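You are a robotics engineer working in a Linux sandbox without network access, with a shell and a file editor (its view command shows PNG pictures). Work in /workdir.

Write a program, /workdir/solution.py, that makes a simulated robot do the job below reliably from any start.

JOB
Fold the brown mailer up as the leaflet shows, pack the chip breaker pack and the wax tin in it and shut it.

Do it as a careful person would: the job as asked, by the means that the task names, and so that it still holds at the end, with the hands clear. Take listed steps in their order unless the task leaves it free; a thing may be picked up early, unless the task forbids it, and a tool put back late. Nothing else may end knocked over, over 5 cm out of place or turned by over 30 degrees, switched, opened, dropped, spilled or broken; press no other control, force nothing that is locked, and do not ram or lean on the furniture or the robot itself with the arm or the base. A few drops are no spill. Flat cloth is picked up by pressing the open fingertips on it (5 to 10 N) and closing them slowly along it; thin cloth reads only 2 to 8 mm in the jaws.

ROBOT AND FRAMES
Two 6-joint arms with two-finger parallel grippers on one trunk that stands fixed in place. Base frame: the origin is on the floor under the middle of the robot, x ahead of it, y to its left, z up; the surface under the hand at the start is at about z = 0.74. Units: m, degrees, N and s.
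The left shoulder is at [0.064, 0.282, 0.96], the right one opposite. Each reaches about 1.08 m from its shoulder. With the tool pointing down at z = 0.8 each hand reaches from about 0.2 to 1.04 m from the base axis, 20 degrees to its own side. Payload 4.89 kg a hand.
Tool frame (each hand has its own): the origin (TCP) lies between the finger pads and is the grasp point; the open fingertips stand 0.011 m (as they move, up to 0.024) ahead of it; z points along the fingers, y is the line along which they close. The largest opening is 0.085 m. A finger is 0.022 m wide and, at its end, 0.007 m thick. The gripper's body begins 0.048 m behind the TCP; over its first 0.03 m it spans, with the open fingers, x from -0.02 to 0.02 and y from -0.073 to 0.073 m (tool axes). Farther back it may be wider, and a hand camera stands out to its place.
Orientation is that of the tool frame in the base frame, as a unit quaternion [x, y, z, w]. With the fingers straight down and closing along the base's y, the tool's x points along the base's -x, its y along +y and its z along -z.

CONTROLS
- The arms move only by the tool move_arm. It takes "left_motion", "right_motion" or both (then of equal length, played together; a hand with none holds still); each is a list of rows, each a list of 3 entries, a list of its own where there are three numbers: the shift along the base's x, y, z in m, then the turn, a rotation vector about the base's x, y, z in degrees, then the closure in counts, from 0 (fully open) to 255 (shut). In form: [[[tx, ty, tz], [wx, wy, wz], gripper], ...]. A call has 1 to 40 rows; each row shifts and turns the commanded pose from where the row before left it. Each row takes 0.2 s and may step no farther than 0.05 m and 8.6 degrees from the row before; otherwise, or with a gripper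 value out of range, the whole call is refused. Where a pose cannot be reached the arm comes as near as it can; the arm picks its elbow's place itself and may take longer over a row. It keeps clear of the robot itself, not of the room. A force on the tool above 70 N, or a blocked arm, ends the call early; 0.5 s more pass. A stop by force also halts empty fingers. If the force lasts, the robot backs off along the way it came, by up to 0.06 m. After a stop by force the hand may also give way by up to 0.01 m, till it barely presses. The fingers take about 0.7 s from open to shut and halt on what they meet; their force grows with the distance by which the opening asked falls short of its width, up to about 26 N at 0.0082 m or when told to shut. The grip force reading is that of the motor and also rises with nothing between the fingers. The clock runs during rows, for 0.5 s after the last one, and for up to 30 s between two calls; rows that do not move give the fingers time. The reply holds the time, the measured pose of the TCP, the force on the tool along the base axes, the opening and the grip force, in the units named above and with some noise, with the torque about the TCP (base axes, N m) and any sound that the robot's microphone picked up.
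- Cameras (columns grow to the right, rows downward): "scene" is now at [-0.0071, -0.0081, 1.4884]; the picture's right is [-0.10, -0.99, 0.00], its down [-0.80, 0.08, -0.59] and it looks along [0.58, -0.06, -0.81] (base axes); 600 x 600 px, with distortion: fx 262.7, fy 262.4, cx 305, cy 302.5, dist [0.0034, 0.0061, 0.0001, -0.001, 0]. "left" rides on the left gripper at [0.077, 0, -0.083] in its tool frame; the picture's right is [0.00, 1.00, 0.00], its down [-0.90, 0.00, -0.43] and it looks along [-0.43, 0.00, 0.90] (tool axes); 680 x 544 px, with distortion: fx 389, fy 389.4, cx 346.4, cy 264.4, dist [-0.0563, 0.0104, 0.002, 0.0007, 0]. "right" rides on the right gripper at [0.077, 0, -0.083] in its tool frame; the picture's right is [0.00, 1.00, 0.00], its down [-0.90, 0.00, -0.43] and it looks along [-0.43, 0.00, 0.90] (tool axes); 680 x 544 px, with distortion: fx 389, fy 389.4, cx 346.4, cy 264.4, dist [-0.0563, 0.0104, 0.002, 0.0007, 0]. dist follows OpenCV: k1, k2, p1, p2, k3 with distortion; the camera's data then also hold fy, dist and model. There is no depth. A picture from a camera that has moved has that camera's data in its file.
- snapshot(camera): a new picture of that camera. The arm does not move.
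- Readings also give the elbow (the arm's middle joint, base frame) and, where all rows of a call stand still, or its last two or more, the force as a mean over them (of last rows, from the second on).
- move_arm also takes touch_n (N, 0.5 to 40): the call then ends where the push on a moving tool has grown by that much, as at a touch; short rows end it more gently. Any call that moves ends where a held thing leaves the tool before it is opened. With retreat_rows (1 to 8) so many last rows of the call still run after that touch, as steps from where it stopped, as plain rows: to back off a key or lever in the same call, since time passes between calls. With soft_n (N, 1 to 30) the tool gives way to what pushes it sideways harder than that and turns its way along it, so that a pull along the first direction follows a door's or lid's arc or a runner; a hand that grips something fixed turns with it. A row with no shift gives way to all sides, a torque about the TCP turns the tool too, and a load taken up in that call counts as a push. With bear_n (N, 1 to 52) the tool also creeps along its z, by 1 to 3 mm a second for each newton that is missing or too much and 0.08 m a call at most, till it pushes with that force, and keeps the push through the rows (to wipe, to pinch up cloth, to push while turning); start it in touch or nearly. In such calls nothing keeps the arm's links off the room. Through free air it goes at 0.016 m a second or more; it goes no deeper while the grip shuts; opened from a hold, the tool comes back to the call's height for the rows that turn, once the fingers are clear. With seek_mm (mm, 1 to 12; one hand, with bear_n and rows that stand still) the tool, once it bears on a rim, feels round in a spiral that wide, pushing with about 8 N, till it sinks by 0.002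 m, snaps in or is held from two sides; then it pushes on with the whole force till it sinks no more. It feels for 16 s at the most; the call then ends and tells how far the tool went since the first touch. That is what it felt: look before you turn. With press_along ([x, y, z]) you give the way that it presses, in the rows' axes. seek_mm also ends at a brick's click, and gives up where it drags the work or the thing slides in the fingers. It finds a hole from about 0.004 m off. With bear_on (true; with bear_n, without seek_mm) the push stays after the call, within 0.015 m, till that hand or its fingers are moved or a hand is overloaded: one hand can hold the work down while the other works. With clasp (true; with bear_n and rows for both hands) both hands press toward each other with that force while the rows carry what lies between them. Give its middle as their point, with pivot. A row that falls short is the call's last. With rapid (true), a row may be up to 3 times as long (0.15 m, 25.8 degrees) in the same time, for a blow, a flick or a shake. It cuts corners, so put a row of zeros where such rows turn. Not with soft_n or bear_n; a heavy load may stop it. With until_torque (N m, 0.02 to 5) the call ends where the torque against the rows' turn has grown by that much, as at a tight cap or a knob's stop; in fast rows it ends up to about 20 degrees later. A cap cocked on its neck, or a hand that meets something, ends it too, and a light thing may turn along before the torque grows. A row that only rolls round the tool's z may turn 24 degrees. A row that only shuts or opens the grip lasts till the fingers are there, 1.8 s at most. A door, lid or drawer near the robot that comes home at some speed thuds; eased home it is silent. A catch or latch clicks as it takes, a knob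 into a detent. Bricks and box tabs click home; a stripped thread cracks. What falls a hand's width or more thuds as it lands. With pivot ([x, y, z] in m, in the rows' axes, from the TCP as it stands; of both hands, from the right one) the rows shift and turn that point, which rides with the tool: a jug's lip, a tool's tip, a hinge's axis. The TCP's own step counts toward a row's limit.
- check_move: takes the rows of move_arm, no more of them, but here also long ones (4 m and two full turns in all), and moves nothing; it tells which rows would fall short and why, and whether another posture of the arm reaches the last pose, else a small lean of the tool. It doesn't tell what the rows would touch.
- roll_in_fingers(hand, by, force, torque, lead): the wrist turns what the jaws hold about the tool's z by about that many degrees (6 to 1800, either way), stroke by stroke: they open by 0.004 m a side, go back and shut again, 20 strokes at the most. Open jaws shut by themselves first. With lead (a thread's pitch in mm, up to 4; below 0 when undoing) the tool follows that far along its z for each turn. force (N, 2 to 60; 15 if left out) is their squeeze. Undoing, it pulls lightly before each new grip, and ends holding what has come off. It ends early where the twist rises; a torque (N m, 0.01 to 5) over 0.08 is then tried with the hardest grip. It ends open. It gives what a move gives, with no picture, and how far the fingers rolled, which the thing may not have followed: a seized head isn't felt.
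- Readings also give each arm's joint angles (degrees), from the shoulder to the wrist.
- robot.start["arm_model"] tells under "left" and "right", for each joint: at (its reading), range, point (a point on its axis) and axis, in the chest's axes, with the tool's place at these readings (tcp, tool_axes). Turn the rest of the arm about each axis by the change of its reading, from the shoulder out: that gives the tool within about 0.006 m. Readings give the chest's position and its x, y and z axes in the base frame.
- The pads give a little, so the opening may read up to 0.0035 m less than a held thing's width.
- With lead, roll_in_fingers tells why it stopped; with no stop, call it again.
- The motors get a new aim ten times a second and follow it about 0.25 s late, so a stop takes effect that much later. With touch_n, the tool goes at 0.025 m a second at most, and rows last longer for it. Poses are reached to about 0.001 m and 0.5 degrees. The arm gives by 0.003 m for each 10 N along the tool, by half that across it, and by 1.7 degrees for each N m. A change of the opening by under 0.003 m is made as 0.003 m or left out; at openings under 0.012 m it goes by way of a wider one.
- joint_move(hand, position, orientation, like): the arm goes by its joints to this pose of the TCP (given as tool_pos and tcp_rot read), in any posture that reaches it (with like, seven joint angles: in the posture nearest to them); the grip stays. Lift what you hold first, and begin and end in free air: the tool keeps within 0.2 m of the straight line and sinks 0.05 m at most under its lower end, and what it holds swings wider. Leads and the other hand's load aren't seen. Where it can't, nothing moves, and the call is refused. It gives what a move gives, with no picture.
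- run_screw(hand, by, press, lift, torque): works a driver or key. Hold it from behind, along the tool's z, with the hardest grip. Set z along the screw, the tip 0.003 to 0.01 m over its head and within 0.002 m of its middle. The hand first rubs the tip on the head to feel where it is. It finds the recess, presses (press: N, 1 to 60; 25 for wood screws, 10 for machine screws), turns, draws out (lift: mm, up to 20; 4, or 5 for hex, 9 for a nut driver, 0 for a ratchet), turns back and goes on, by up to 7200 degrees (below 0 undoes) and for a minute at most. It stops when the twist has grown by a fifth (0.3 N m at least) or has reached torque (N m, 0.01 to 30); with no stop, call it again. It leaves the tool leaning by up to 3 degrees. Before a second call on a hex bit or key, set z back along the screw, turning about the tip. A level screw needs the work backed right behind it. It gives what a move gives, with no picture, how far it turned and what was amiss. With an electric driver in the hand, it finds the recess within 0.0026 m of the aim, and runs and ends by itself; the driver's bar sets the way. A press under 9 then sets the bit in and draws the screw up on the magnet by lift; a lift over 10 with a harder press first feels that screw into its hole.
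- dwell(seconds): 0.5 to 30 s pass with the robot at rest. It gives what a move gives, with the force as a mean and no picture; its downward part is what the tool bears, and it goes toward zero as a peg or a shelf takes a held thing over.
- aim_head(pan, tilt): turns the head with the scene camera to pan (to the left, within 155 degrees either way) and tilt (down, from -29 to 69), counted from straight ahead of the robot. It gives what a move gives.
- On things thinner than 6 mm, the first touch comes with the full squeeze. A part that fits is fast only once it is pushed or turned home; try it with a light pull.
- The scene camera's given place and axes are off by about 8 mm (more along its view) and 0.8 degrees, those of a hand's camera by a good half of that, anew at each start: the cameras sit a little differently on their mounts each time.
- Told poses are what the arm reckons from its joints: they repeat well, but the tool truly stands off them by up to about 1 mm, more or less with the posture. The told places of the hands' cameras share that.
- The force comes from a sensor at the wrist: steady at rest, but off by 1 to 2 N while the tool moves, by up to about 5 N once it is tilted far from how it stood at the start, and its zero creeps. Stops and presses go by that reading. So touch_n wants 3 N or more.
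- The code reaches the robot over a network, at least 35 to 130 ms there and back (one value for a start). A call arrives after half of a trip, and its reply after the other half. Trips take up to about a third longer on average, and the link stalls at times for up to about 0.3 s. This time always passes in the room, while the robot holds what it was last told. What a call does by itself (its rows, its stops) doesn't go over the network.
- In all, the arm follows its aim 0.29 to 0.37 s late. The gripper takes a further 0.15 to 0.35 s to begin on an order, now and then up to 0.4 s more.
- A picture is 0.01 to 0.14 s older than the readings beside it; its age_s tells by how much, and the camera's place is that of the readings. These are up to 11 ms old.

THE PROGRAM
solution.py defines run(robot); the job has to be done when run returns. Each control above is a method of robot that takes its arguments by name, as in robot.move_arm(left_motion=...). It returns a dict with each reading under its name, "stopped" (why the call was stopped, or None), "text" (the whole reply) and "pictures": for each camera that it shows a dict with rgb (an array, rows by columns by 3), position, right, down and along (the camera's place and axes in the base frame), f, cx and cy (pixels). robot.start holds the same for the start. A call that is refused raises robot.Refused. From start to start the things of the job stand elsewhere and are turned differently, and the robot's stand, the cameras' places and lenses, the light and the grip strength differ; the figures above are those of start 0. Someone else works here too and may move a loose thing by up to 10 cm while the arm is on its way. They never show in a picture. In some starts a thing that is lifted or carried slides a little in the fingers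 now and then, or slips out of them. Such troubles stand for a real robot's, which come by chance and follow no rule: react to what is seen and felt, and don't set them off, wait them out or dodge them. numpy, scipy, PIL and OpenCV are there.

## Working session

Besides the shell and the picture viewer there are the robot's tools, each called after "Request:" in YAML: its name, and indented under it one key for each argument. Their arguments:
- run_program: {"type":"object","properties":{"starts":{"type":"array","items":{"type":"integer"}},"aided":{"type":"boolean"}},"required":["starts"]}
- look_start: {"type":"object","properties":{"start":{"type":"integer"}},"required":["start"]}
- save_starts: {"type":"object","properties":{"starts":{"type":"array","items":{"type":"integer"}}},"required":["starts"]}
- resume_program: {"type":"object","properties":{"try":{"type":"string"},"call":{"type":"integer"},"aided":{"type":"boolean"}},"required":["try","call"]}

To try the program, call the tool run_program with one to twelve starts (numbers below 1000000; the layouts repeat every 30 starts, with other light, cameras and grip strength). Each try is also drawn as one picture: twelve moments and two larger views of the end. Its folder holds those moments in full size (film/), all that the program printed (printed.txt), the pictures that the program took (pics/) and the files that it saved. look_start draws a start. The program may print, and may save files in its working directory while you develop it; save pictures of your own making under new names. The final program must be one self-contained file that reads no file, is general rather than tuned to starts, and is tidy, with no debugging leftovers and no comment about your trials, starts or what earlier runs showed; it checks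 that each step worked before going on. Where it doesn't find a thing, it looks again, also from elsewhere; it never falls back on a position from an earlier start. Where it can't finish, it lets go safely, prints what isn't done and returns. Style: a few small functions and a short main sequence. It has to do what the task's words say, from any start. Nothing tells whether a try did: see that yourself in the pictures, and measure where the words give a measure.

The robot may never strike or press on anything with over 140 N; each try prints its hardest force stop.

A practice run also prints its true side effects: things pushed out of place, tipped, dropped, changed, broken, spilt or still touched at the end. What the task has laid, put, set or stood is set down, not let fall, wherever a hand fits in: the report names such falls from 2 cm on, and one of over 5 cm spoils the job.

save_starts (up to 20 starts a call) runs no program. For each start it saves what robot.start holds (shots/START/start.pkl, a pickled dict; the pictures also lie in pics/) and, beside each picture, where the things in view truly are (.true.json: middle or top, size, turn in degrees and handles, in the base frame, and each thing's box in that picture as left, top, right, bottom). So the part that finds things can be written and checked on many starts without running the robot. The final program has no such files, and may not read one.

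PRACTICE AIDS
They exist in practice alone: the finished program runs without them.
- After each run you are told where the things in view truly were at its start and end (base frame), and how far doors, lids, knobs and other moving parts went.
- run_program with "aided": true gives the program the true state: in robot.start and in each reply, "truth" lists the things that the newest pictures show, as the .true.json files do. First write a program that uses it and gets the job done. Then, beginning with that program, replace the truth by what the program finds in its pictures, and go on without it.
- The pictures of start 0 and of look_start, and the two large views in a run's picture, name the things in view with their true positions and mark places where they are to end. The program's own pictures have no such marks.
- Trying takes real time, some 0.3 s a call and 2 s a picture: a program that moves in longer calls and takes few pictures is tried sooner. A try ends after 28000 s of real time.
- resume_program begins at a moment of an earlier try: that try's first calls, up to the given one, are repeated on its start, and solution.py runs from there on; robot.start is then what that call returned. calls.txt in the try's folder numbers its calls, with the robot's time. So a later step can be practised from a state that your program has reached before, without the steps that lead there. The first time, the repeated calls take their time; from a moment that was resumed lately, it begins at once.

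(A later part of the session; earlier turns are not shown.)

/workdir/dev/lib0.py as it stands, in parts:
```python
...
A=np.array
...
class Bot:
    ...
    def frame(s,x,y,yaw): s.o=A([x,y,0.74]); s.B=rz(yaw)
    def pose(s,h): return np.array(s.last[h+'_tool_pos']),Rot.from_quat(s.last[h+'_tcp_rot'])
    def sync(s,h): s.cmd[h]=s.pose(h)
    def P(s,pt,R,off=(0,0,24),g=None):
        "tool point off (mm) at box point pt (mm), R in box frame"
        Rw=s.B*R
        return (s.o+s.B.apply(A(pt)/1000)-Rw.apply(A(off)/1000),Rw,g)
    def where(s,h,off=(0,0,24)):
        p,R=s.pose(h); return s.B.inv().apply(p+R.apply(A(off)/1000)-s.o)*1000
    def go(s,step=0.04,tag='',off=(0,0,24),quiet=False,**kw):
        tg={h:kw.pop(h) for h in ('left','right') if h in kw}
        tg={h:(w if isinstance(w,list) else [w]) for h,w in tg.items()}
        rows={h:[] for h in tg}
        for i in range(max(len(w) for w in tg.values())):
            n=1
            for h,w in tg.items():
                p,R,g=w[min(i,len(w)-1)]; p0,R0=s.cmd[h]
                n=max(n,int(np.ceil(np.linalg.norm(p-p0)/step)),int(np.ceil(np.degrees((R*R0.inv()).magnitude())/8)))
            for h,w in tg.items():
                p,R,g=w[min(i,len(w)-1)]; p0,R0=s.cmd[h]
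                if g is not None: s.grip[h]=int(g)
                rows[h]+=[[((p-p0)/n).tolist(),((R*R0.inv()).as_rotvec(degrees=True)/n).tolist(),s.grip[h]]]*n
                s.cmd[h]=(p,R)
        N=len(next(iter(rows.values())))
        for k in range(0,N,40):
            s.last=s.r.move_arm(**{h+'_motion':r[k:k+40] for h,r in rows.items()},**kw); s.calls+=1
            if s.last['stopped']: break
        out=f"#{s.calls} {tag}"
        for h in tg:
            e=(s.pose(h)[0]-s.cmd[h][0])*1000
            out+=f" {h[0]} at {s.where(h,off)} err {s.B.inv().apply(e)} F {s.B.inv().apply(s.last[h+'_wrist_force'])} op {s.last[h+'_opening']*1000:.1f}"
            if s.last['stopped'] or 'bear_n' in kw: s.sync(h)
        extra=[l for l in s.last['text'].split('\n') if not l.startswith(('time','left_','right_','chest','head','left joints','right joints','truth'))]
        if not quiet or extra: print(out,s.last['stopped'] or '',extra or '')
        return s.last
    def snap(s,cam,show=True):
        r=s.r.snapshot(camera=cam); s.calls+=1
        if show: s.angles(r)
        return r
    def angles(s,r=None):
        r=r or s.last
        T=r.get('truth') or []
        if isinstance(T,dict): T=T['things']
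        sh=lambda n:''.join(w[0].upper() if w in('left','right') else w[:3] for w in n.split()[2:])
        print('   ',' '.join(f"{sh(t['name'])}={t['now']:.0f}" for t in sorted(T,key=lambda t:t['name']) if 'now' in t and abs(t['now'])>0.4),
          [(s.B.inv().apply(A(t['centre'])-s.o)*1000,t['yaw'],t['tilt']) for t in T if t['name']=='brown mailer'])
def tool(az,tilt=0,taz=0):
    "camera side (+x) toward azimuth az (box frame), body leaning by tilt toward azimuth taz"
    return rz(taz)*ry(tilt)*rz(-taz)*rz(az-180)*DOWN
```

View /workdir/v/b.png

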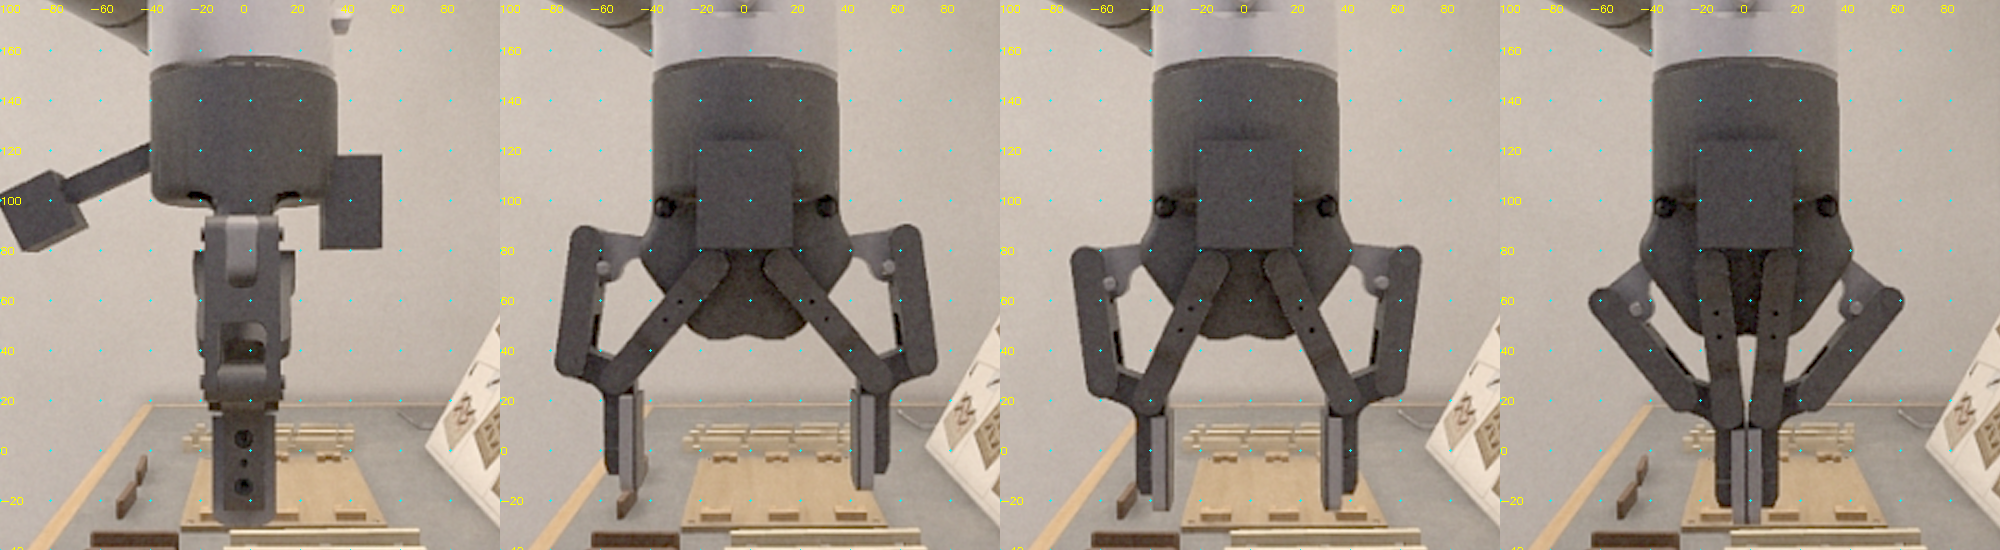

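```bash
cd /workdir
sed -i "s/if not l.startswith(('time',/if not l.startswith(('stopped','time',/; s/print(out,s.last\['stopped'\] or '',extra or '')/print(out,(s.last['stopped'] or '')[:60],extra or '')/" dev/lib0.py
cat dev/lib0.py > solution.py; cat >> solution.py <<'E'
def run(robot):
    b=Bot(robot)
    b.frame(0.402,-0.019,-88)
    R=tool(0); off=(0,0,24)
    b.go(right=b.P((50,-126,0.3),R))
    b.go(right=b.P((50,-112,0.3),R),touch_n=3,step=0.002,tag='edge')
    v0=b.where('right')[1]
    def arc(a,pre=1.5):
        a=np.radians(a); L=58.5
        return b.P((50,v0+pre+L*(1-np.cos(a))-1.5*np.sin(a),0.3+L*np.sin(a)),R)
    b.go(right=[arc(0)]*3)
    for a in range(0,40,8):
        b.go(right=[arc(x) for x in np.arange(a+2,a+9,2)]+[arc(a+8)]*2,tag=f'a{a+8}'); b.angles()
    b.snap('left')
    w=b.where('right')
    b.go(right=b.P(w+[0,-25,0],R)); b.angles()
    b.last=robot.dwell(seconds=5); b.angles()
E
```

```text
(no output)
```

Request:
resume_program:
  try: "runs/004_start1"
  call: 25
  aided: true

```text
start 1: the program ran to its end; ended at 58 s after 11 calls; force stops 0; side effects: mailer is still touched; picture: runs/005_start1/film.png
truly, at the start (base frame, m): brown mailer middle [0.402, -0.019, 0.741], turned -88.0 degrees; chip breaker pack middle [0.592, 0.2, 0.748], turned -13.0 degrees; brown mailer inside top [0.406, -0.019, 0.743], turned -88.0 degrees; wax tin middle [0.635, -0.208, 0.748], turned 15.0 degrees; brown mailer left lid wing middle [0.564, 0.096, 0.741], turned to 0.0 degrees (shut 90.0, open 0.0); brown mailer left back ear middle [0.48, 0.103, 0.741], turned to 0.0 degrees (shut 90.0, open 0.0); brown mailer left wall top middle [0.396, 0.142, 0.741], turned to 0.0 degrees (shut 90.0, open 0.0); brown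 mailer left inner wall middle [0.395, 0.174, 0.741], turned to 0.0 degrees (shut 90.0, open 0.0); brown mailer left outer wall middle [0.397, 0.109, 0.741], turned to -0.0 degrees (shut 90.0, open 0.0); brown mailer lid middle [0.567, -0.013, 0.741], turned to -0.0 degrees (shut 90.0, open 0.0); brown mailer back wall middle [0.486, -0.016, 0.741], turned to -0.0 degrees (shut 90.0, open 0.0); mailer leaflet middle [0.806, -0.058, 0.873], turned -89.0 degrees; brown mailer tuck flap middle [0.645, -0.01, 0.741], turned to -0.0 degrees (shut 90.0, open 0.0); brown mailer right lid wing middle [0.572, -0.121, 0.741], turned to 0.0 degrees (shut 90.0, open 0.0); ball of twine middle [0.855, -0.36, 0.775], turned -90.0 degrees; brown mailer left front ear middle [0.315, 0.097, 0.741], turned to -0.0 degrees (shut 90.0, open 0.0)
truly, at the end (base frame, m): brown mailer middle [0.403, -0.019, 0.741], turned -88.0 degrees; chip breaker pack middle [0.592, 0.2, 0.748], turned -13.0 degrees; brown mailer inside top [0.407, -0.019, 0.743], turned -88.0 degrees; wax tin middle [0.635, -0.208, 0.748], turned 15.0 degrees; brown mailer left outer wall middle [0.397, 0.109, 0.741], turned to 0.0 degrees (shut 90.0, open 0.0); brown mailer left back ear middle [0.48, 0.103, 0.741], turned to 0.0 degrees (shut 90.0, open 0.0); brown mailer front wall middle [0.32, -0.023, 0.742], turned to 0.7 degrees (shut 90.0, open 0.0); brown mailer left wall top middle [0.396, 0.142, 0.742], turned to -0.0 degrees (shut 90.0, open 0.0); brown mailer right front ear middle [0.326, -0.141, 0.742], turned to 0.0 degrees (shut 90.0, open 0.0); brown mailer back wall middle [0.486, -0.016, 0.741], turned to 0.0 degrees (shut 90.0, open 0.0); brown mailer left front ear middle [0.316, 0.096, 0.742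], turned to 0.0 degrees (shut 90.0, open 0.0); brown mailer left inner wall middle [0.395, 0.174, 0.742], turned to -0.0 degrees (shut 90.0, open 0.0); brown mailer left lid wing middle [0.564, 0.096, 0.741], turned to 0.0 degrees (shut 90.0, open 0.0); brown mailer right outer wall middle [0.408, -0.147, 0.742], turned to 0.0 degrees (shut 90.0, open 0.0); brown mailer lid middle [0.568, -0.012, 0.742], turned to -0.0 degrees (shut 90.0, open 0.0); brown mailer right wall top middle [0.409, -0.18, 0.742], turned to -0.0 degrees (shut 90.0, open 0.0)
truly, parts that move: brown mailer left lid wing turns from 90 (shut) to 0 (open) degrees: 0 at the start, 0 to 0 on the way, 0 at the end; brown mailer left back ear turns from 90 (shut) to 0 (open) degrees: 0 at the start, 0 to 0 on the way, 0 at the end; brown mailer left wall top turns from 90 (shut) to 0 (open) degrees: 0 at the start, 0 to 0 on the way, -0 at the end; brown mailer left inner wall turns from 90 (shut) to 0 (open) degrees: 0 at the start, 0 to 0 on the way, -0 at the end; brown mailer left outer wall turns from 90 (shut) to 0 (open) degrees: -0 at the start, -0 to -0 on the way, 0 at the end; brown mailer lid turns from 90 (shut) to 0 (open) degrees: -0 at the start, -0 to -0 on the way, -0 at the end; brown mailer back wall turns from 90 (shut) to 0 (open) degrees: -0 at the start, -0 to -0 on the way, 0 at the end; brown mailer tuck flap turns from 90 (shut) to 0 (open) degrees: -0 at the start, -0 to -0 on the way, -0 at the end
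#1  r at [  50.  -126.2    0.3] err [ 0.  -0.2  0. ] F [ 0.   0.1 -0.3] op 0.0  
#2 edge r at [  49.2 -117.4    2.1] err [-0.8 -5.5  1.8] F [0.1 1.2 3.6] op 0.0 stopped in row 6 (right hand): the force on the tool changed 
#3  r at [  49.8 -117.8   -0.2] err [-0.3 -1.7 -0.5] F [-0.4 -4.7  5.6] op 0.0  
#4 a8 r at [  50.8 -116.7    6.7] err [ 0.7 -1.1 -1.7] F [ 0.6 -0.5 -0.5] op 0.0  
    frowal=1 [(array([0., 1., 1.]), -88.0, 0)]
#5 a16 r at [  51.  -115.3   13.9] err [ 0.9 -1.1 -2.5] F [ 0.1 -0.3 -0.5] op 0.0  
    frowal=1 [(array([0., 1., 1.]), -88.0, 0)]
#6 a24 r at [  50.2 -112.9   22.3] err [ 0.1 -1.2 -1.8] F [ 0.1 -0.8 -0.5] op 0.0  
    frowal=1 [(array([0., 1., 1.]), -88.0, 0)]
#7 a32 r at [  50.7 -108.8   30.1] err [ 0.5 -0.8 -1.2] F [ 0.1 -0.3 -0.4] op 0.0  
    frowal=1 [(array([0., 1., 1.]), -88.0, 0)]
#8 a40 r at [  50.9 -104.6   36.3] err [ 0.8 -1.2 -1.6] F [ 0.2 -0.6 -0.3] op 0.0  
    frowal=1 [(array([0., 1., 1.]), -88.0, 0)]
    frowal=1 [(array([0., 1., 1.]), -88.0, 0)]
#10  r at [  52.1 -130.5   34.3] err [ 1.1 -0.8 -2. ] F [-0.1  0.   0.6] op 0.0  
    frowal=1 [(array([0., 1., 1.]), -88.0, 0)]
    frowal=1 [(array([0., 1., 1.]), -88.0, 0)]
```

```bash
cd /workdir; python3 - <<'E'
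s=open('dev/lib0.py').read()
s=s.replace("        rows={h:[] for h in tg}\n","        rows={h:[] for h in tg}; start=dict(s.cmd)\n")
s=s.replace("            if s.last['stopped'] or 'bear_n' in kw: s.sync(h)\n","""            if 'bear_n' in kw: s.sync(h)
            elif s.last['stopped']:
                import re
                m=re.search(r'row (\\d+)',s.last['stopped']); i=k+int(m.group(1))-1
                p=start[h][0]+sum((A(r[0]) for r in rows[h][:i]),np.zeros(3)); R=start[h][1]
                for r in rows[h][:i]: R=Rot.from_rotvec(r[1],degrees=True)*R
                d=A(rows[h][i][0]); t=(s.pose(h)[0]-p)@d/max(d@d,1e-12)
                s.cmd[h]=(p+t*d,Rot.from_rotvec(A(rows[h][i][1])*np.clip(t,0,1),degrees=True)*R); out+=f' t={t:.2f}'
""")
open('dev/lib0.py','w').write(s)
E
cat dev/lib0.py > solution.py; cat >> solution.py <<'E'
def run(robot):
    b=Bot(robot)
    b.frame(0.402,-0.019,-88)
    for name,R,off,g in (('inner',tool(0,12,-90),(0,42.6,11),0),('narrow',tool(-90),(-11,0,24),255),('back',tool(0),(0,-6.5,24),255)):
        print(name, (R.apply([0,1,0])))
        if name=='inner' and R.apply([0,1,0])[1]>0: off=(0,-42.6,11)
        if name=='back' and R.apply([0,1,0])[1]>0: off=(0,6.5,24)
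        z=0.3+(1.4 if name=='inner' else 0)
        b.go(right=[b.P((50,-125,30),R,off,g)]*3,quiet=True)
        b.go(right=b.P((50,-116,z),R,off),off=off,quiet=True)
        for v in (-113,-111.5,-110,-109):
            b.go(right=[b.P((50,v,z),R,off)]*3,off=off,tag=str(v))
        for zz in (3,6,12,18):
            b.go(right=[b.P((50,-109+zz*zz/117,z+zz),R,off)]*3,off=off,tag='z'+str(zz),step=0.002); b.angles()
        b.go(right=b.P((50,-125,30),R,off),quiet=True); b.angles()
        b.go(right=b.P((50,-125,60),R,off),quiet=True)
E
```

```text
(no output)
```

Request:
resume_program:
  try: "runs/004_start1"
  call: 25
  aided: true

```text
start 1: the program ran to its end; ended at 92 s after 36 calls; force stops 0; side effects: mailer is still touched; picture: runs/006_start1/film.png
truly, at the start (base frame, m): brown mailer middle [0.402, -0.019, 0.741], turned -88.0 degrees; chip breaker pack middle [0.592, 0.2, 0.748], turned -13.0 degrees; brown mailer inside top [0.406, -0.019, 0.743], turned -88.0 degrees; wax tin middle [0.635, -0.208, 0.748], turned 15.0 degrees; brown mailer left lid wing middle [0.564, 0.096, 0.741], turned to 0.0 degrees (shut 90.0, open 0.0); brown mailer left back ear middle [0.48, 0.103, 0.741], turned to 0.0 degrees (shut 90.0, open 0.0); brown mailer left wall top middle [0.396, 0.142, 0.741], turned to 0.0 degrees (shut 90.0, open 0.0); brown mailer left inner wall middle [0.395, 0.174, 0.741], turned to 0.0 degrees (shut 90.0, open 0.0); brown mailer left outer wall middle [0.397, 0.109, 0.741], turned to -0.0 degrees (shut 90.0, open 0.0); brown mailer lid middle [0.567, -0.013, 0.741], turned to -0.0 degrees (shut 90.0, open 0.0); brown mailer back wall middle [0.486, -0.016, 0.741], turned to -0.0 degrees (shut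 90.0, open 0.0); mailer leaflet middle [0.806, -0.058, 0.873], turned -89.0 degrees; brown mailer tuck flap middle [0.645, -0.01, 0.741], turned to -0.0 degrees (shut 90.0, open 0.0); brown mailer right lid wing middle [0.572, -0.121, 0.741], turned to 0.0 degrees (shut 90.0, open 0.0); ball of twine middle [0.855, -0.36, 0.775], turned -90.0 degrees; brown mailer left front ear middle [0.315, 0.097, 0.741], turned to -0.0 degrees (shut 90.0, open 0.0)
truly, at the end (base frame, m): brown mailer middle [0.404, -0.019, 0.741], turned -87.0 degrees; chip breaker pack middle [0.592, 0.2, 0.748], turned -13.0 degrees; brown mailer inside top [0.408, -0.019, 0.743], turned -87.0 degrees; wax tin middle [0.635, -0.208, 0.748], turned 15.0 degrees; brown mailer left outer wall middle [0.398, 0.109, 0.742], turned to 0.0 degrees (shut 90.0, open 0.0); brown mailer left back ear middle [0.48, 0.104, 0.742], turned to 0.0 degrees (shut 90.0, open 0.0); brown mailer left wall top middle [0.396, 0.142, 0.742], turned to -0.0 degrees (shut 90.0, open 0.0); brown mailer back wall middle [0.488, -0.015, 0.741], turned to 0.0 degrees (shut 90.0, open 0.0); brown mailer left front ear middle [0.316, 0.095, 0.742], turned to 0.0 degrees (shut 90.0, open 0.0); brown mailer front wall middle [0.321, -0.023, 0.742], turned to 0.7 degrees (shut 90.0, open 0.0); brown mailer right front ear middle [0.328, -0.142, 0.742], turned to 0.0 degrees (shut 90.0, open 0.0); brown mailer left inner wall middle [0.394, 0.174, 0.742], turned to -0.0 degrees (shut 90.0, open 0.0); brown mailer left lid wing middle [0.564, 0.098, 0.741], turned to 0.0 degrees (shut 90.0, open 0.0); brown mailer lid middle [0.569, -0.01, 0.742], turned to -0.0 degrees (shut 90.0, open 0.0); brown mailer right outer wall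 middle [0.411, -0.147, 0.742], turned to 0.0 degrees (shut 90.0, open 0.0); brown mailer right wall top middle [0.412, -0.18, 0.742], turned to 0.0 degrees (shut 90.0, open 0.0)
truly, parts that move: brown mailer left lid wing turns from 90 (shut) to 0 (open) degrees: 0 at the start, 0 to 0 on the way, 0 at the end; brown mailer left back ear turns from 90 (shut) to 0 (open) degrees: 0 at the start, 0 to 0 on the way, 0 at the end; brown mailer left wall top turns from 90 (shut) to 0 (open) degrees: 0 at the start, 0 to 0 on the way, -0 at the end; brown mailer left inner wall turns from 90 (shut) to 0 (open) degrees: 0 at the start, 0 to 0 on the way, -0 at the end; brown mailer left outer wall turns from 90 (shut) to 0 (open) degrees: -0 at the start, -0 to -0 on the way, 0 at the end; brown mailer lid turns from 90 (shut) to 0 (open) degrees: -0 at the start, -0 to -0 on the way, -0 at the end; brown mailer back wall turns from 90 (shut) to 0 (open) degrees: -0 at the start, -0 to -0 on the way, 0 at the end; brown mailer tuck flap turns from 90 (shut) to 0 (open) degrees: -0 at the start, -0 to -0 on the way, -0 at the end
6 -109 r at [  50.1 -109.7    2.9] err [-0.  -0.6  1. ] F [ 0.3 -3.2  3.8] op 85.2  
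#7 z3 r at [  49.9 -109.2    4.3] err [-0.2 -0.2 -0.4] F [-0.1 -0.5  0. ] op 85.2  
     [(array([0., 0., 1.]), -88.0, 0)]
#8 z6 r at [  50.3 -108.8    7.4] err [ 0.2 -0.1 -0.3] F [ 0.2 -0.5  0.3] op 84.8  
     [(array([0., 0., 1.]), -88.0, 0)]
#9 z12 r at [  50.1 -108.5   12.9] err [ 0.  -0.7 -0.8] F [-0.  -0.1 -0.3] op 85.2  
     [(array([0., 0., 1.]), -88.0, 0)]
#10 z18 r at [  50.3 -106.3   19.5] err [ 0.2 -0.  -0.2] F [ 0.1 -0.  -0.1] op 85.2  
     [(array([0., 0., 1.]), -88.0, 0)]
     [(array([0., 0., 1.]), -88.0, 0)]
narrow [-1. -0.  0.]
#15 -113 r at [  49.5 -112.5    0.5] err [-0.5  0.4  0.2] F [-0.3 -1.7  0. ] op 0.0  
#16 -111.5 r at [  49.9 -112.     0.6] err [-0.1 -0.5  0.3] F [ 0.8 -3.9  0.5] op 0.0  
#17 -110 r at [  50.1 -110.9    0.4] err [ 0.1 -0.8  0.1] F [ 2.1 -5.8  1.1] op 0.0  
#18 -109 r at [  50.2 -110.4    0.4] err [ 0.1 -1.3  0.1] F [ 2.6 -6.9  1.7] op 0.0  
#19 z3 r at [  50.3 -110.2    3.2] err [ 0.2 -1.2 -0.1] F [ 2.5 -5.2 -1. ] op 0.0  
    frowal=3 [(array([0.1, 2. , 1. ]), -87.0, 0)]
#20 z6 r at [  49.7 -110.     5.6] err [-0.3 -1.2 -0.7] F [ 1.6 -4.4 -1.7] op 0.0  
    frowal=5 [(array([0.1, 2. , 1. ]), -87.0, 0)]
#21 z12 r at [  49.2 -107.8   12.5] err [-0.7 -0.1  0.2] F [ 0.4 -0.2 -0.5] op 0.0  
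     [(array([0.1, 2. , 1. ]), -87.0, 0)]
#22 z18 r at [  49.5 -106.    18.2] err [-0.5  0.1 -0.1] F [-0.  -0.4 -0.3] op 0.0  
     [(array([0.1, 2. , 1. ]), -87.0, 0)]
     [(array([0.1, 2. , 1. ]), -87.0, 0)]
back [ 0. -1.  0.]
#27 -113 r at [  50.3 -113.1    0.2] err [ 0.4 -0.1 -0.1] F [-0.2 -0.7 -0.1] op 0.0  
#28 -111.5 r at [  49.6 -111.7    0.2] err [-0.3 -0.2 -0.1] F [ 0.6 -0.4 -0.6] op 0.0  
#29 -110 r at [  49.4 -109.8    0.3] err [-0.5  0.2  0. ] F [ 0.5 -0.4 -0.1] op 0.0  
#30 -109 r at [  49.4 -109.3    0.4] err [-0.5 -0.3  0.1] F [ 0.  -2.  -0.4] op 0.0  
#31 z3 r at [  49.6 -108.8    3.5] err [-0.3  0.1  0.2] F [ 0.6 -0.6 -0.5] op 0.0  
    frowal=1 [(array([0.1, 2. , 1. ]), -87.0, 0)]
#32 z6 r at [  49.6 -109.1    6.5] err [-0.3 -0.4  0.2] F [ 0.2 -0.5 -0.2] op 0.0  
    frowal=1 [(array([0.1, 2. , 1. ]), -87.0, 0)]
#33 z12 r at [  49.7 -107.6   12.6] err [-0.3  0.2  0.3] F [ 0.5 -0.4 -0.6] op 0.0  
    frowal=1 [(array([0.1, 2. , 1. ]), -87.0, 0)]
#34 z18 r at [  49.9 -106.    18.5] err [0.  0.2 0.2] F [ 0.6 -0.5 -0.4] op 0.0  
    frowal=1 [(array([0.1, 2. , 1. ]), -87.0, 0)]
    frowal=1 [(array([0.1, 2. , 1. ]), -87.0, 0)]
```

```bash
cd /workdir; head -9 runs/006_start1/printed.txt | cut -c1-200
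python3 - <<'E'
s=open('dev/lib0.py').read()
s+='''
import sys,functools
def logged(f):
    def g(robot):
        out=sys.stdout; sys.stdout=open('log.txt','w')
        try: f(robot)
        finally: sys.stdout.close(); sys.stdout=out
    return g
'''
open('dev/lib0.py','w').write(s)
E
cat dev/lib0.py > solution.py; cat >> solution.py <<'E'
@logged
def run(robot):
    b=Bot(robot)
    b.frame(0.402,-0.019,-88)
    H=tool(-90,25,135)
    b.go(left=b.P((0,20,40),H),right=b.P((60,-140,30),tool(-90)),quiet=True)
    b.go(left=b.P((20,20,8),H),quiet=True)
    b.go(left=[b.P((20,20,-7),H)],step=0.003,tag='hold')
    V=b.B.apply([0,1,0]).tolist()
    for name,R,off,g in (('narrow',tool(-90),(-11,0,24),255),('back',tool(0),(0,6.5,24),255)):
        print(name)
        z=0.0
        b.go(right=[b.P((30,-130,30),R,off,g)],quiet=True)
        b.go(right=b.P((30,-116,z),R,off),off=off,quiet=True)
        b.go(right=[b.P((30,-116,z),R,off)]*8,off=off,bear_n=7,press_along=V,tag='bear'); b.angles()
        w=b.where('right',off)
        def arc(a):
            a=np.radians(a); L=58.5
            return b.P(w+(0,L*(1-np.cos(a)),L*np.sin(a)),R,off)
        b.go(right=[arc(x) for x in np.arange(2,41,2)],off=off,bear_n=7,press_along=V,tag='arc'); b.angles()
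        w=b.where('right',off)
        b.go(right=b.P(w+[0,-35,0],R,off),quiet=True); b.angles()
        b.last=robot.dwell(seconds=5); b.angles()
        b.snap('right');b.snap('left')
        if [t for t in b.last['truth'] if t.get('now',0)>4]: break
E
```

```text
inner [ 0.  -1.  -0.2]
#3 -113 r at [  50.6 -113.2    2.1] err [ 0.5 -0.2  0.4] F [ 0.3 -0.6  0.5] op 84.8  
#4 -111.5 r at [  50.5 -111.8    2.2] err [ 0.4 -0.3  0.5] F [-0.  -0.5  0.8] op 85.2  
#5 -110 r at [  49.9 -110.9    2.7] err [-0.2 -0.8  0.8] F [ 0.2 -2.5  3.6] op 85.2  
#6 -109 r at [  50.1 -109.7    2.9] err [-0.  -0.6  1. ] F [ 0.3 -3.2  3.8] op 85.2  
#7 z3 r at [  49.9 -109.2    4.3] err [-0.2 -0.2 -0.4] F [-0.1 -0.5  0. ] op 85.2  
     [(array([0., 0., 1.]), -88.0, 0)]
#8 z6 r at [  50.3 -108.8    7.4] err [ 0.2 -0.1 -0.3] F [ 0.2 -0.5  0.3] op 84.8  
     [(array([0., 0., 1.]), -88.0, 0)]
```

Request:
resume_program:
  try: "runs/004_start1"
  call: 25
  aided: true

```text
start 1: the program ran to its end; ended at 78 s after 19 calls; force stops 0; side effects: mailer is still touched; picture: runs/007_start1/film.png
truly, at the start (base frame, m): brown mailer middle [0.402, -0.019, 0.741], turned -88.0 degrees; chip breaker pack middle [0.592, 0.2, 0.748], turned -13.0 degrees; brown mailer inside top [0.406, -0.019, 0.743], turned -88.0 degrees; wax tin middle [0.635, -0.208, 0.748], turned 15.0 degrees; brown mailer left lid wing middle [0.564, 0.096, 0.741], turned to 0.0 degrees (shut 90.0, open 0.0); brown mailer left back ear middle [0.48, 0.103, 0.741], turned to 0.0 degrees (shut 90.0, open 0.0); brown mailer left wall top middle [0.396, 0.142, 0.741], turned to 0.0 degrees (shut 90.0, open 0.0); brown mailer left inner wall middle [0.395, 0.174, 0.741], turned to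 0.0 degrees (shut 90.0, open 0.0); brown mailer left outer wall middle [0.397, 0.109, 0.741], turned to -0.0 degrees (shut 90.0, open 0.0); brown mailer lid middle [0.567, -0.013, 0.741], turned to -0.0 degrees (shut 90.0, open 0.0); brown mailer back wall middle [0.486, -0.016, 0.741], turned to -0.0 degrees (shut 90.0, open 0.0); mailer leaflet middle [0.806, -0.058, 0.873], turned -89.0 degrees; brown mailer tuck flap middle [0.645, -0.01, 0.741], turned to -0.0 degrees (shut 90.0, open 0.0); brown mailer right lid wing middle [0.572, -0.121, 0.741], turned to 0.0 degrees (shut 90.0, open 0.0); ball of twine middle [0.855, -0.36, 0.775], turned -90.0 degrees; brown mailer left front ear middle [0.315, 0.097, 0.741], turned to -0.0 degrees (shut 90.0, open 0.0)
truly, at the end (base frame, m): brown mailer middle [0.407, -0.034, 0.741], turned -88.0 degrees; chip breaker pack middle [0.592, 0.2, 0.748], turned -13.0 degrees; brown mailer inside top [0.411, -0.034, 0.743], turned -88.0 degrees; wax tin middle [0.635, -0.208, 0.748], turned 15.0 degrees; brown mailer front wall middle [0.324, -0.037, 0.741], turned to -0.0 degrees (shut 90.0, open 0.0); brown mailer back wall middle [0.491, -0.032, 0.741], turned to 0.0 degrees (shut 90.0, open 0.0); brown mailer right front ear middle [0.329, -0.156, 0.742], turned to 0.1 degrees (shut 90.0, open 0.0); brown mailer left outer wall middle [0.403, 0.094, 0.742], turned to 0.1 degrees (shut 90.0, open 0.0); brown mailer left back ear middle [0.485, 0.087, 0.742], turned to 0.1 degrees (shut 90.0, open 0.0); brown mailer right outer wall middle [0.412, -0.162, 0.742], turned to 0.1 degrees (shut 90.0, open 0.0); brown mailer right back ear middle [0.494, -0.15, 0.742], turned to 0.0 degrees (shut 90.0, open 0.0); brown mailer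 lid middle [0.573, -0.029, 0.742], turned to -0.0 degrees (shut 90.0, open 0.0); brown mailer left front ear middle [0.321, 0.081, 0.742], turned to 0.0 degrees (shut 90.0, open 0.0); brown mailer left wall top middle [0.402, 0.126, 0.742], turned to -0.0 degrees (shut 90.0, open 0.0); brown mailer right wall top middle [0.413, -0.195, 0.742], turned to -0.0 degrees (shut 90.0, open 0.0); brown mailer left lid wing middle [0.569, 0.08, 0.742], turned to 0.0 degrees (shut 90.0, open 0.0)
truly, parts that move: brown mailer left lid wing turns from 90 (shut) to 0 (open) degrees: 0 at the start, 0 to 0 on the way, 0 at the end; brown mailer left back ear turns from 90 (shut) to 0 (open) degrees: 0 at the start, 0 to 0.1 on the way, 0.1 at the end; brown mailer left wall top turns from 90 (shut) to 0 (open) degrees: 0 at the start, 0 to 0 on the way, -0 at the end; brown mailer left inner wall turns from 90 (shut) to 0 (open) degrees: 0 at the start, 0 to 0 on the way, -0 at the end; brown mailer left outer wall turns from 90 (shut) to 0 (open) degrees: -0 at the start, -0 to 0.1 on the way, 0.1 at the end; brown mailer lid turns from 90 (shut) to 0 (open) degrees: -0 at the start, -0 to -0 on the way, -0 at the end; brown mailer back wall turns from 90 (shut) to 0 (open) degrees: -0 at the start, -0 to -0 on the way, 0 at the end; brown mailer tuck flap turns from 90 (shut) to 0 (open) degrees: -0 at the start, -0 to -0 on the way, -0 at the end
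```

```bash
cd /workdir; cat $(ls -d runs/* | tail -1)/log.txt
```

```text
#3 hold l at [20.  20.6  5.4] err [-0.1  0.5 12.4] F [-11.2 -12.6  54.9] op 0.0  
narrow
#6 bear r at [  30.3 -108.7   -0.2] err [ 0.3  7.5 -0.1] F [ 1.  -7.1  0.8] op 0.0  
     [(array([15.1,  3.5,  1. ]), -88.0, 0)]
#7 arc r at [ 31.2 -76.3  38.2] err [ 0.9 18.6  0.7] F [ 0.5 -0.2  0.1] op 0.0  
     [(array([15.2,  4.5,  1. ]), -88.0, 0)]
     [(array([15.2,  4.5,  1. ]), -88.0, 0)]
     [(array([15.2,  4.5,  1. ]), -88.0, 0)]
     [(array([15.2,  4.5,  1. ]), -88.0, 0)]
     [(array([15.2,  4.5,  1. ]), -88.0, 0)]
back
#13 bear r at [  29.6 -115.7    2.4] err [-0.4  0.3  2.4] F [ 1.7 -6.9 10.5] op 0.0  
     [(array([15.2,  4.5,  1. ]), -88.0, 0)]
#14 arc r at [ 30.4 -70.1  37. ] err [ 0.8 31.9 -3. ] F [ 0.3 -0.4 -0.6] op 0.0  
     [(array([15.2,  4.5,  1. ]), -88.0, 0)]
     [(array([15.2,  4.5,  1. ]), -88.0, 0)]
     [(array([15.2,  4.5,  1. ]), -88.0, 0)]
     [(array([15.2,  4.5,  1. ]), -88.0, 0)]
     [(array([15.2,  4.5,  1. ]), -88.0, 0)]
```

```bash
cd /workdir; cat dev/lib0.py > solution.py; cat >> solution.py <<'E'
@logged
def run(robot):
    b=Bot(robot)
    b.frame(0.402,-0.019,-88)
    H=tool(-90,25,135)
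    b.go(left=b.P((0,20,60),H,g=255),right=b.P((60,-140,60),tool(-90),g=255),quiet=True)
    b.snap('right')
    b.go(left=b.P((20,20,10),H),quiet=True)
    b.go(left=[b.P((20,20,-3),H)],step=0.003,tag='hold')
    R,off=tool(-90),(-11,0,24)
    for pre,top,da in ((2.5,6,1),(2.5,12,2),(2.5,20,2),(2.5,30,3),(2.5,45,3)):
        print(pre,top,da)
        z=0.0
        b.go(right=[b.P((30,-130,30),R,off)],quiet=True)
        b.go(right=b.P((30,-116,z),R,off),off=off,quiet=True)
        b.go(right=b.P((30,-105,z),R,off),off=off,touch_n=3,step=0.001,tag='edge')
        w=b.where('right',off); w[0]=30; w[2]=z
        def arc(a):
            a=np.radians(a); L=58.5
            return b.P(w+(0,pre+L*(1-np.cos(a)),L*np.sin(a)),R,off)
        b.go(right=[arc(0)]*2,off=off,tag='pre')
        b.go(right=[arc(x) for x in np.arange(da,top+.1,da)],off=off,tag='arc'); b.angles()
        w=b.where('right',off)
        b.go(right=b.P(w+[0,-35,0],R,off),quiet=True); b.angles()
        if [t for t in b.last['truth'] if t.get('now',0)>4]: break
E
```

```text
(no output)
```

Request:
run_program:
  starts: [1]
  aided: true

```text
start 1: the program ran to its end; ended at 45 s after 34 calls; force stops 0; side effects: mailer is still touched; picture: runs/008_start1/film.png
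truly, at the start (base frame, m): brown mailer middle [0.402, -0.019, 0.741], turned -88.0 degrees; chip breaker pack middle [0.592, 0.2, 0.748], turned -13.0 degrees; brown mailer inside top [0.406, -0.019, 0.743], turned -88.0 degrees; wax tin middle [0.635, -0.208, 0.748], turned 15.0 degrees; brown mailer left lid wing middle [0.564, 0.096, 0.741], turned to 0.0 degrees (shut 90.0, open 0.0); brown mailer left back ear middle [0.48, 0.103, 0.741], turned to 0.0 degrees (shut 90.0, open 0.0); brown mailer left wall top middle [0.396, 0.142, 0.741], turned to 0.0 degrees (shut 90.0, open 0.0); brown mailer left inner wall middle [0.395, 0.174, 0.741], turned to 0.0 degrees (shut 90.0, open 0.0); brown mailer left outer wall middle [0.397, 0.109, 0.741], turned to -0.0 degrees (shut 90.0, open 0.0); brown mailer lid middle [0.567, -0.013, 0.741], turned to -0.0 degrees (shut 90.0, open 0.0); brown mailer back wall middle [0.486, -0.016, 0.741], turned to -0.0 degrees (shut 90.0, open 0.0); mailer leaflet middle [0.806, -0.058, 0.873], turned -89.0 degrees; brown mailer tuck flap middle [0.645, -0.01, 0.741], turned to -0.0 degrees (shut 90.0, open 0.0); brown mailer right lid wing middle [0.572, -0.121, 0.741], turned to 0.0 degrees (shut 90.0, open 0.0); ball of twine middle [0.855, -0.36, 0.775], turned -90.0 degrees; brown mailer left front ear middle [0.315, 0.097, 0.741], turned to -0.0 degrees (shut 90.0, open 0.0)
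truly, at the end (base frame, m): brown mailer middle [0.406, -0.019, 0.741], turned -88.0 degrees; chip breaker pack middle [0.592, 0.2, 0.748], turned -13.0 degrees; brown mailer inside top [0.41, -0.019, 0.743], turned -88.0 degrees; wax tin middle [0.635, -0.208, 0.748], turned 15.0 degrees; brown mailer back wall middle [0.49, -0.015, 0.742], turned to 0.0 degrees (shut 90.0, open 0.0); brown mailer front wall middle [0.323, -0.022, 0.742], turned to 0.8 degrees (shut 90.0, open 0.0); brown mailer right outer wall middle [0.411, -0.147, 0.742], turned to 0.0 degrees (shut 90.0, open 0.0); brown mailer right back ear middle [0.493, -0.134, 0.742], turned to 0.0 degrees (shut 90.0, open 0.0); brown mailer right front ear middle [0.329, -0.141, 0.742], turned to 0.0 degrees (shut 90.0, open 0.0); brown mailer left outer wall middle [0.401, 0.109, 0.742], turned to 0.0 degrees (shut 90.0, open 0.0); brown mailer lid middle [0.571, -0.012, 0.741], turned to -0.0 degrees (shut 90.0, open 0.0); brown mailer left back ear middle [0.483, 0.103, 0.742], turned to 0.0 degrees (shut 90.0, open 0.0); brown mailer right wall top middle [0.413, -0.18, 0.742], turned to -0.0 degrees (shut 90.0, open 0.0); brown mailer left front ear middle [0.319, 0.096, 0.742], turned to -0.0 degrees (shut 90.0, open 0.0); brown mailer right lid wing middle [0.576, -0.121, 0.741], turned to 0.0 degrees (shut 90.0, open 0.0); brown mailer left wall top middle [0.399, 0.142, 0.742], turned to -0.0 degrees (shut 90.0, open 0.0)
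truly, parts that move: brown mailer left lid wing turns from 90 (shut) to 0 (open) degrees: 0 at the start, 0 to 0 on the way, 0 at the end; brown mailer left back ear turns from 90 (shut) to 0 (open) degrees: 0 at the start, 0 to 0 on the way, 0 at the end; brown mailer left wall top turns from 90 (shut) to 0 (open) degrees: 0 at the start, 0 to 0 on the way, -0 at the end; brown mailer left inner wall turns from 90 (shut) to 0 (open) degrees: 0 at the start, 0 to 0 on the way, 0 at the end; brown mailer left outer wall turns from 90 (shut) to 0 (open) degrees: -0 at the start, -0 to -0 on the way, 0 at the end; brown mailer lid turns from 90 (shut) to 0 (open) degrees: -0 at the start, -0 to -0 on the way, -0 at the end; brown mailer back wall turns from 90 (shut) to 0 (open) degrees: -0 at the start, -0 to 0.1 on the way, 0 at the end; brown mailer tuck flap turns from 90 (shut) to 0 (open) degrees: -0 at the start, -0 to -0 on the way, -0 at the end
```

```bash
cd /workdir; cat $(ls -d runs/* | tail -1)/log.txt
```

```text
     [(array([0., 0., 1.]), -88.0, 0)]
#4 hold l at [19.7 19.8  6.1] err [-0.4 -0.2  9. ] F [-3.3 -7.4 24.5] op 0.0  
2.5 6 1
#7 edge r at [  29.6 -114.3    0.1] err [-0.5 -9.3  0.1] F [ 0.3 -0.3  0. ] op 0.0 t=-1.15 stopped in row 4 (right hand): the force on the tool changed 
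#8 pre r at [  29.9 -111.8   -0.1] err [-0.2  0.1 -0.1] F [ 0.3 -2.5  0.2] op 0.0  
#9 arc r at [  29.6 -112.     5.4] err [-0.5 -0.5 -0.7] F [ 0.2 -0.  -0.3] op 0.0  
    frowal=1 [(array([0., 1., 1.]), -88.0, 0)]
    frowal=1 [(array([0., 1., 1.]), -88.0, 0)]
2.5 12 2
#13 edge r at [  30.4 -111.6   -0.4] err [ 0.3 -6.6 -0.4] F [ 0.1 -0.4  0.2] op 0.0 t=-1.24 stopped in row 7 (right hand): the force on the tool changed 
#14 pre r at [  30.3 -110.    -0.1] err [ 0.3 -0.9 -0.1] F [ 0.1 -1.7  0.2] op 0.0  
#15 arc r at [  30.4 -107.9   11.3] err [ 0.4 -0.1 -0.9] F [-0.1 -0.3 -0.2] op 0.0  
    frowal=1 [(array([0.1, 3. , 1. ]), -88.0, 0)]
    frowal=1 [(array([0.1, 3. , 1. ]), -88.0, 0)]
2.5 20 2
#19 edge r at [  30.2 -115.1   -0.1] err [  0.2 -10.1  -0.1] F [-0.1 -0.3  0.1] op 0.0 t=-1.05 stopped in row 3 (right hand): the force on the tool changed 
#20 pre r at [  30.5 -113.2   -0.2] err [ 0.5 -0.6 -0.2] F [ 0.2 -0.7  0.3] op 0.0  
#21 arc r at [  30.7 -109.2   19.5] err [ 0.6 -0.1 -0.5] F [-0.2 -0.6 -0.4] op 0.0  
    frowal=1 [(array([0.1, 4. , 1. ]), -88.0, 0)]
    frowal=1 [(array([0.1, 4. , 1. ]), -88.0, 0)]
2.5 30 3
#25 edge r at [  30.1 -116.5    0.1] err [  0.1 -11.5   0.1] F [ 0.6 -0.7  1.7] op 0.0 t=-0.57 stopped in row 1 (right hand): the force on the tool changed 
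#26 pre r at [  30.3 -114.    -0.1] err [ 0.3 -0.  -0.1] F [ 0.4 -2.1  2.9] op 0.0  
#27 arc r at [  30.8 -106.    28.3] err [ 0.7  0.1 -1. ] F [ 0.4 -0.5 -0.8] op 0.0  
    frowal=1 [(array([0.1, 4. , 1. ]), -88.0, 0)]
    frowal=1 [(array([0.1, 4. , 1. ]), -88.0, 0)]
2.5 45 3
#31 edge r at [  30.3 -114.9    0. ] err [ 0.2 -9.9  0. ] F [-0.  -0.3  0.1] op 0.0 t=-1.83 stopped in row 4 (right hand): the force on the tool changed 
#32 pre r at [  30.6 -113.1   -0.1] err [ 0.6 -0.7 -0.1] F [ 0.3 -1.6  3.1] op 0.0  
#33 arc r at [ 30.2 -95.7  40.7] err [ 0.2 -0.4 -0.7] F [ 0.2 -1.1 -0.3] op 0.0  
    frowal=1 [(array([0.1, 4. , 1. ]), -88.0, 0)]
    frowal=1 [(array([0.1, 4. , 1. ]), -88.0, 0)]
```

```bash
cd /workdir; cat >> dev/lib0.py <<'E'
def give(R,F):
    F=A(F,float); a=R.apply([0,0,1]); return 0.15*(F+a*(a@F))
def both(b,off=(0,0,24)):
    print('      L',b.where('left'),b.B.inv().apply(b.last['left_wrist_force']))
E
cat dev/lib0.py > solution.py; cat >> solution.py <<'E'
@logged
def run(robot):
    b=Bot(robot)
    b.frame(0.402,-0.019,-88)
    H=tool(180+90,30,180)
    b.go(left=b.P((0,20,60),H,g=255),right=b.P((60,-140,60),tool(-90),g=255),quiet=True)
    b.snap('right')
    b.go(left=b.P((30,20,10),H),quiet=True)
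    b.go(left=[b.P((30,20,5),H),b.P(A((30,20,3.5))+give(H,(0,0,-30)),H)],step=0.003,tag='hold')
    R,off=tool(-90),(-11,0,24)
    for pre,top,da in ((3,4,2),(3,10,2),(4,16,2),(4,30,3),(4,45,3)):
        print(pre,top,da)
        z=0.0
        b.go(right=[b.P((30,-130,30),R,off)],quiet=True)
        b.go(right=b.P((30,-118,z),R,off),off=off,quiet=True)
        m=[t for t in b.last['truth'] if t['name']=='brown mailer'][0]
        dv=b.B.inv().apply(A(m['centre'])-b.o)[1]*1000
        w=A((30,-113+dv,z))
        def arc(a):
            a=np.radians(a); L=58.5
            return b.P(w+(0,pre+L*(1-np.cos(a)),L*np.sin(a)),R,off)
        b.go(right=[arc(0)],step=0.002,off=off,tag='pre'); both(b)
        b.go(right=[arc(x) for x in np.arange(da,top+.1,da)],off=off,tag='arc'); b.angles(); both(b)
        w=b.where('right',off)
        b.go(right=b.P(w+[0,-35,0],R,off),quiet=True); b.angles(); both(b)
        if [t for t in b.last['truth'] if t.get('now',0)>4]: break
E
```

```text
(no output)
```

Request:
run_program:
  starts: [1]
  aided: true

```text
start 1: the program ran to its end; ended at 32 s after 24 calls; force stops 0; side effects: mailer is still touched; picture: runs/009_start1/film.png
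truly, at the start (base frame, m): brown mailer middle [0.402, -0.019, 0.741], turned -88.0 degrees; chip breaker pack middle [0.592, 0.2, 0.748], turned -13.0 degrees; brown mailer inside top [0.406, -0.019, 0.743], turned -88.0 degrees; wax tin middle [0.635, -0.208, 0.748], turned 15.0 degrees; brown mailer left lid wing middle [0.564, 0.096, 0.741], turned to 0.0 degrees (shut 90.0, open 0.0); brown mailer left back ear middle [0.48, 0.103, 0.741], turned to 0.0 degrees (shut 90.0, open 0.0); brown mailer left wall top middle [0.396, 0.142, 0.741], turned to 0.0 degrees (shut 90.0, open 0.0); brown mailer left inner wall middle [0.395, 0.174, 0.741], turned to 0.0 degrees (shut 90.0, open 0.0); brown mailer left outer wall middle [0.397, 0.109, 0.741], turned to -0.0 degrees (shut 90.0, open 0.0); brown mailer lid middle [0.567, -0.013, 0.741], turned to -0.0 degrees (shut 90.0, open 0.0); brown mailer back wall middle [0.486, -0.016, 0.741], turned to -0.0 degrees (shut 90.0, open 0.0); mailer leaflet middle [0.806, -0.058, 0.873], turned -89.0 degrees; brown mailer tuck flap middle [0.645, -0.01, 0.741], turned to -0.0 degrees (shut 90.0, open 0.0); brown mailer right lid wing middle [0.572, -0.121, 0.741], turned to 0.0 degrees (shut 90.0, open 0.0); ball of twine middle [0.855, -0.36, 0.775], turned -90.0 degrees; brown mailer left front ear middle [0.315, 0.097, 0.741], turned to -0.0 degrees (shut 90.0, open 0.0)
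truly, at the end (base frame, m): brown mailer middle [0.404, -0.02, 0.741], turned -88.0 degrees; chip breaker pack middle [0.592, 0.2, 0.748], turned -13.0 degrees; brown mailer inside top [0.408, -0.02, 0.743], turned -88.0 degrees; wax tin middle [0.635, -0.208, 0.748], turned 15.0 degrees; brown mailer back wall middle [0.488, -0.017, 0.741], turned to 0.0 degrees (shut 90.0, open 0.0); brown mailer front wall middle [0.322, -0.024, 0.745], turned to 6.9 degrees (shut 90.0, open 0.0); brown mailer right outer wall middle [0.41, -0.148, 0.742], turned to 0.1 degrees (shut 90.0, open 0.0); brown mailer right back ear middle [0.491, -0.136, 0.742], turned to 0.0 degrees (shut 90.0, open 0.0); brown mailer right front ear middle [0.327, -0.142, 0.745], turned to 0.0 degrees (shut 90.0, open 0.0); brown mailer right wall top middle [0.411, -0.181, 0.742], turned to -0.0 degrees (shut 90.0, open 0.0); brown mailer lid middle [0.57, -0.014, 0.742], turned to 0.0 degrees (shut 90.0, open 0.0); brown mailer left outer wall middle [0.399, 0.107, 0.741], turned to 0.0 degrees (shut 90.0, open 0.0); brown mailer left back ear middle [0.482, 0.101, 0.742], turned to 0.0 degrees (shut 90.0, open 0.0); brown mailer left front ear middle [0.318, 0.095, 0.745], turned to 0.0 degrees (shut 90.0, open 0.0); brown mailer right lid wing middle [0.575, -0.122, 0.742], turned to -0.0 degrees (shut 90.0, open 0.0); brown mailer right inner wall middle [0.412, -0.213, 0.742], turned to -0.0 degrees (shut 90.0, open 0.0)
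truly, parts that move: brown mailer left lid wing turns from 90 (shut) to 0 (open) degrees: 0 at the start, 0 to 0 on the way, 0 at the end; brown mailer left back ear turns from 90 (shut) to 0 (open) degrees: 0 at the start, 0 to 0 on the way, 0 at the end; brown mailer left wall top turns from 90 (shut) to 0 (open) degrees: 0 at the start, 0 to 0 on the way, 0 at the end; brown mailer left inner wall turns from 90 (shut) to 0 (open) degrees: 0 at the start, 0 to 0 on the way, 0 at the end; brown mailer left outer wall turns from 90 (shut) to 0 (open) degrees: -0 at the start, -0 to -0 on the way, 0 at the end; brown mailer lid turns from 90 (shut) to 0 (open) degrees: -0 at the start, -0 to -0 on the way, 0 at the end; brown mailer back wall turns from 90 (shut) to 0 (open) degrees: -0 at the start, -0 to -0 on the way, 0 at the end; brown mailer tuck flap turns from 90 (shut) to 0 (open) degrees: -0 at the start, -0 to -0 on the way, -0 at the end
```

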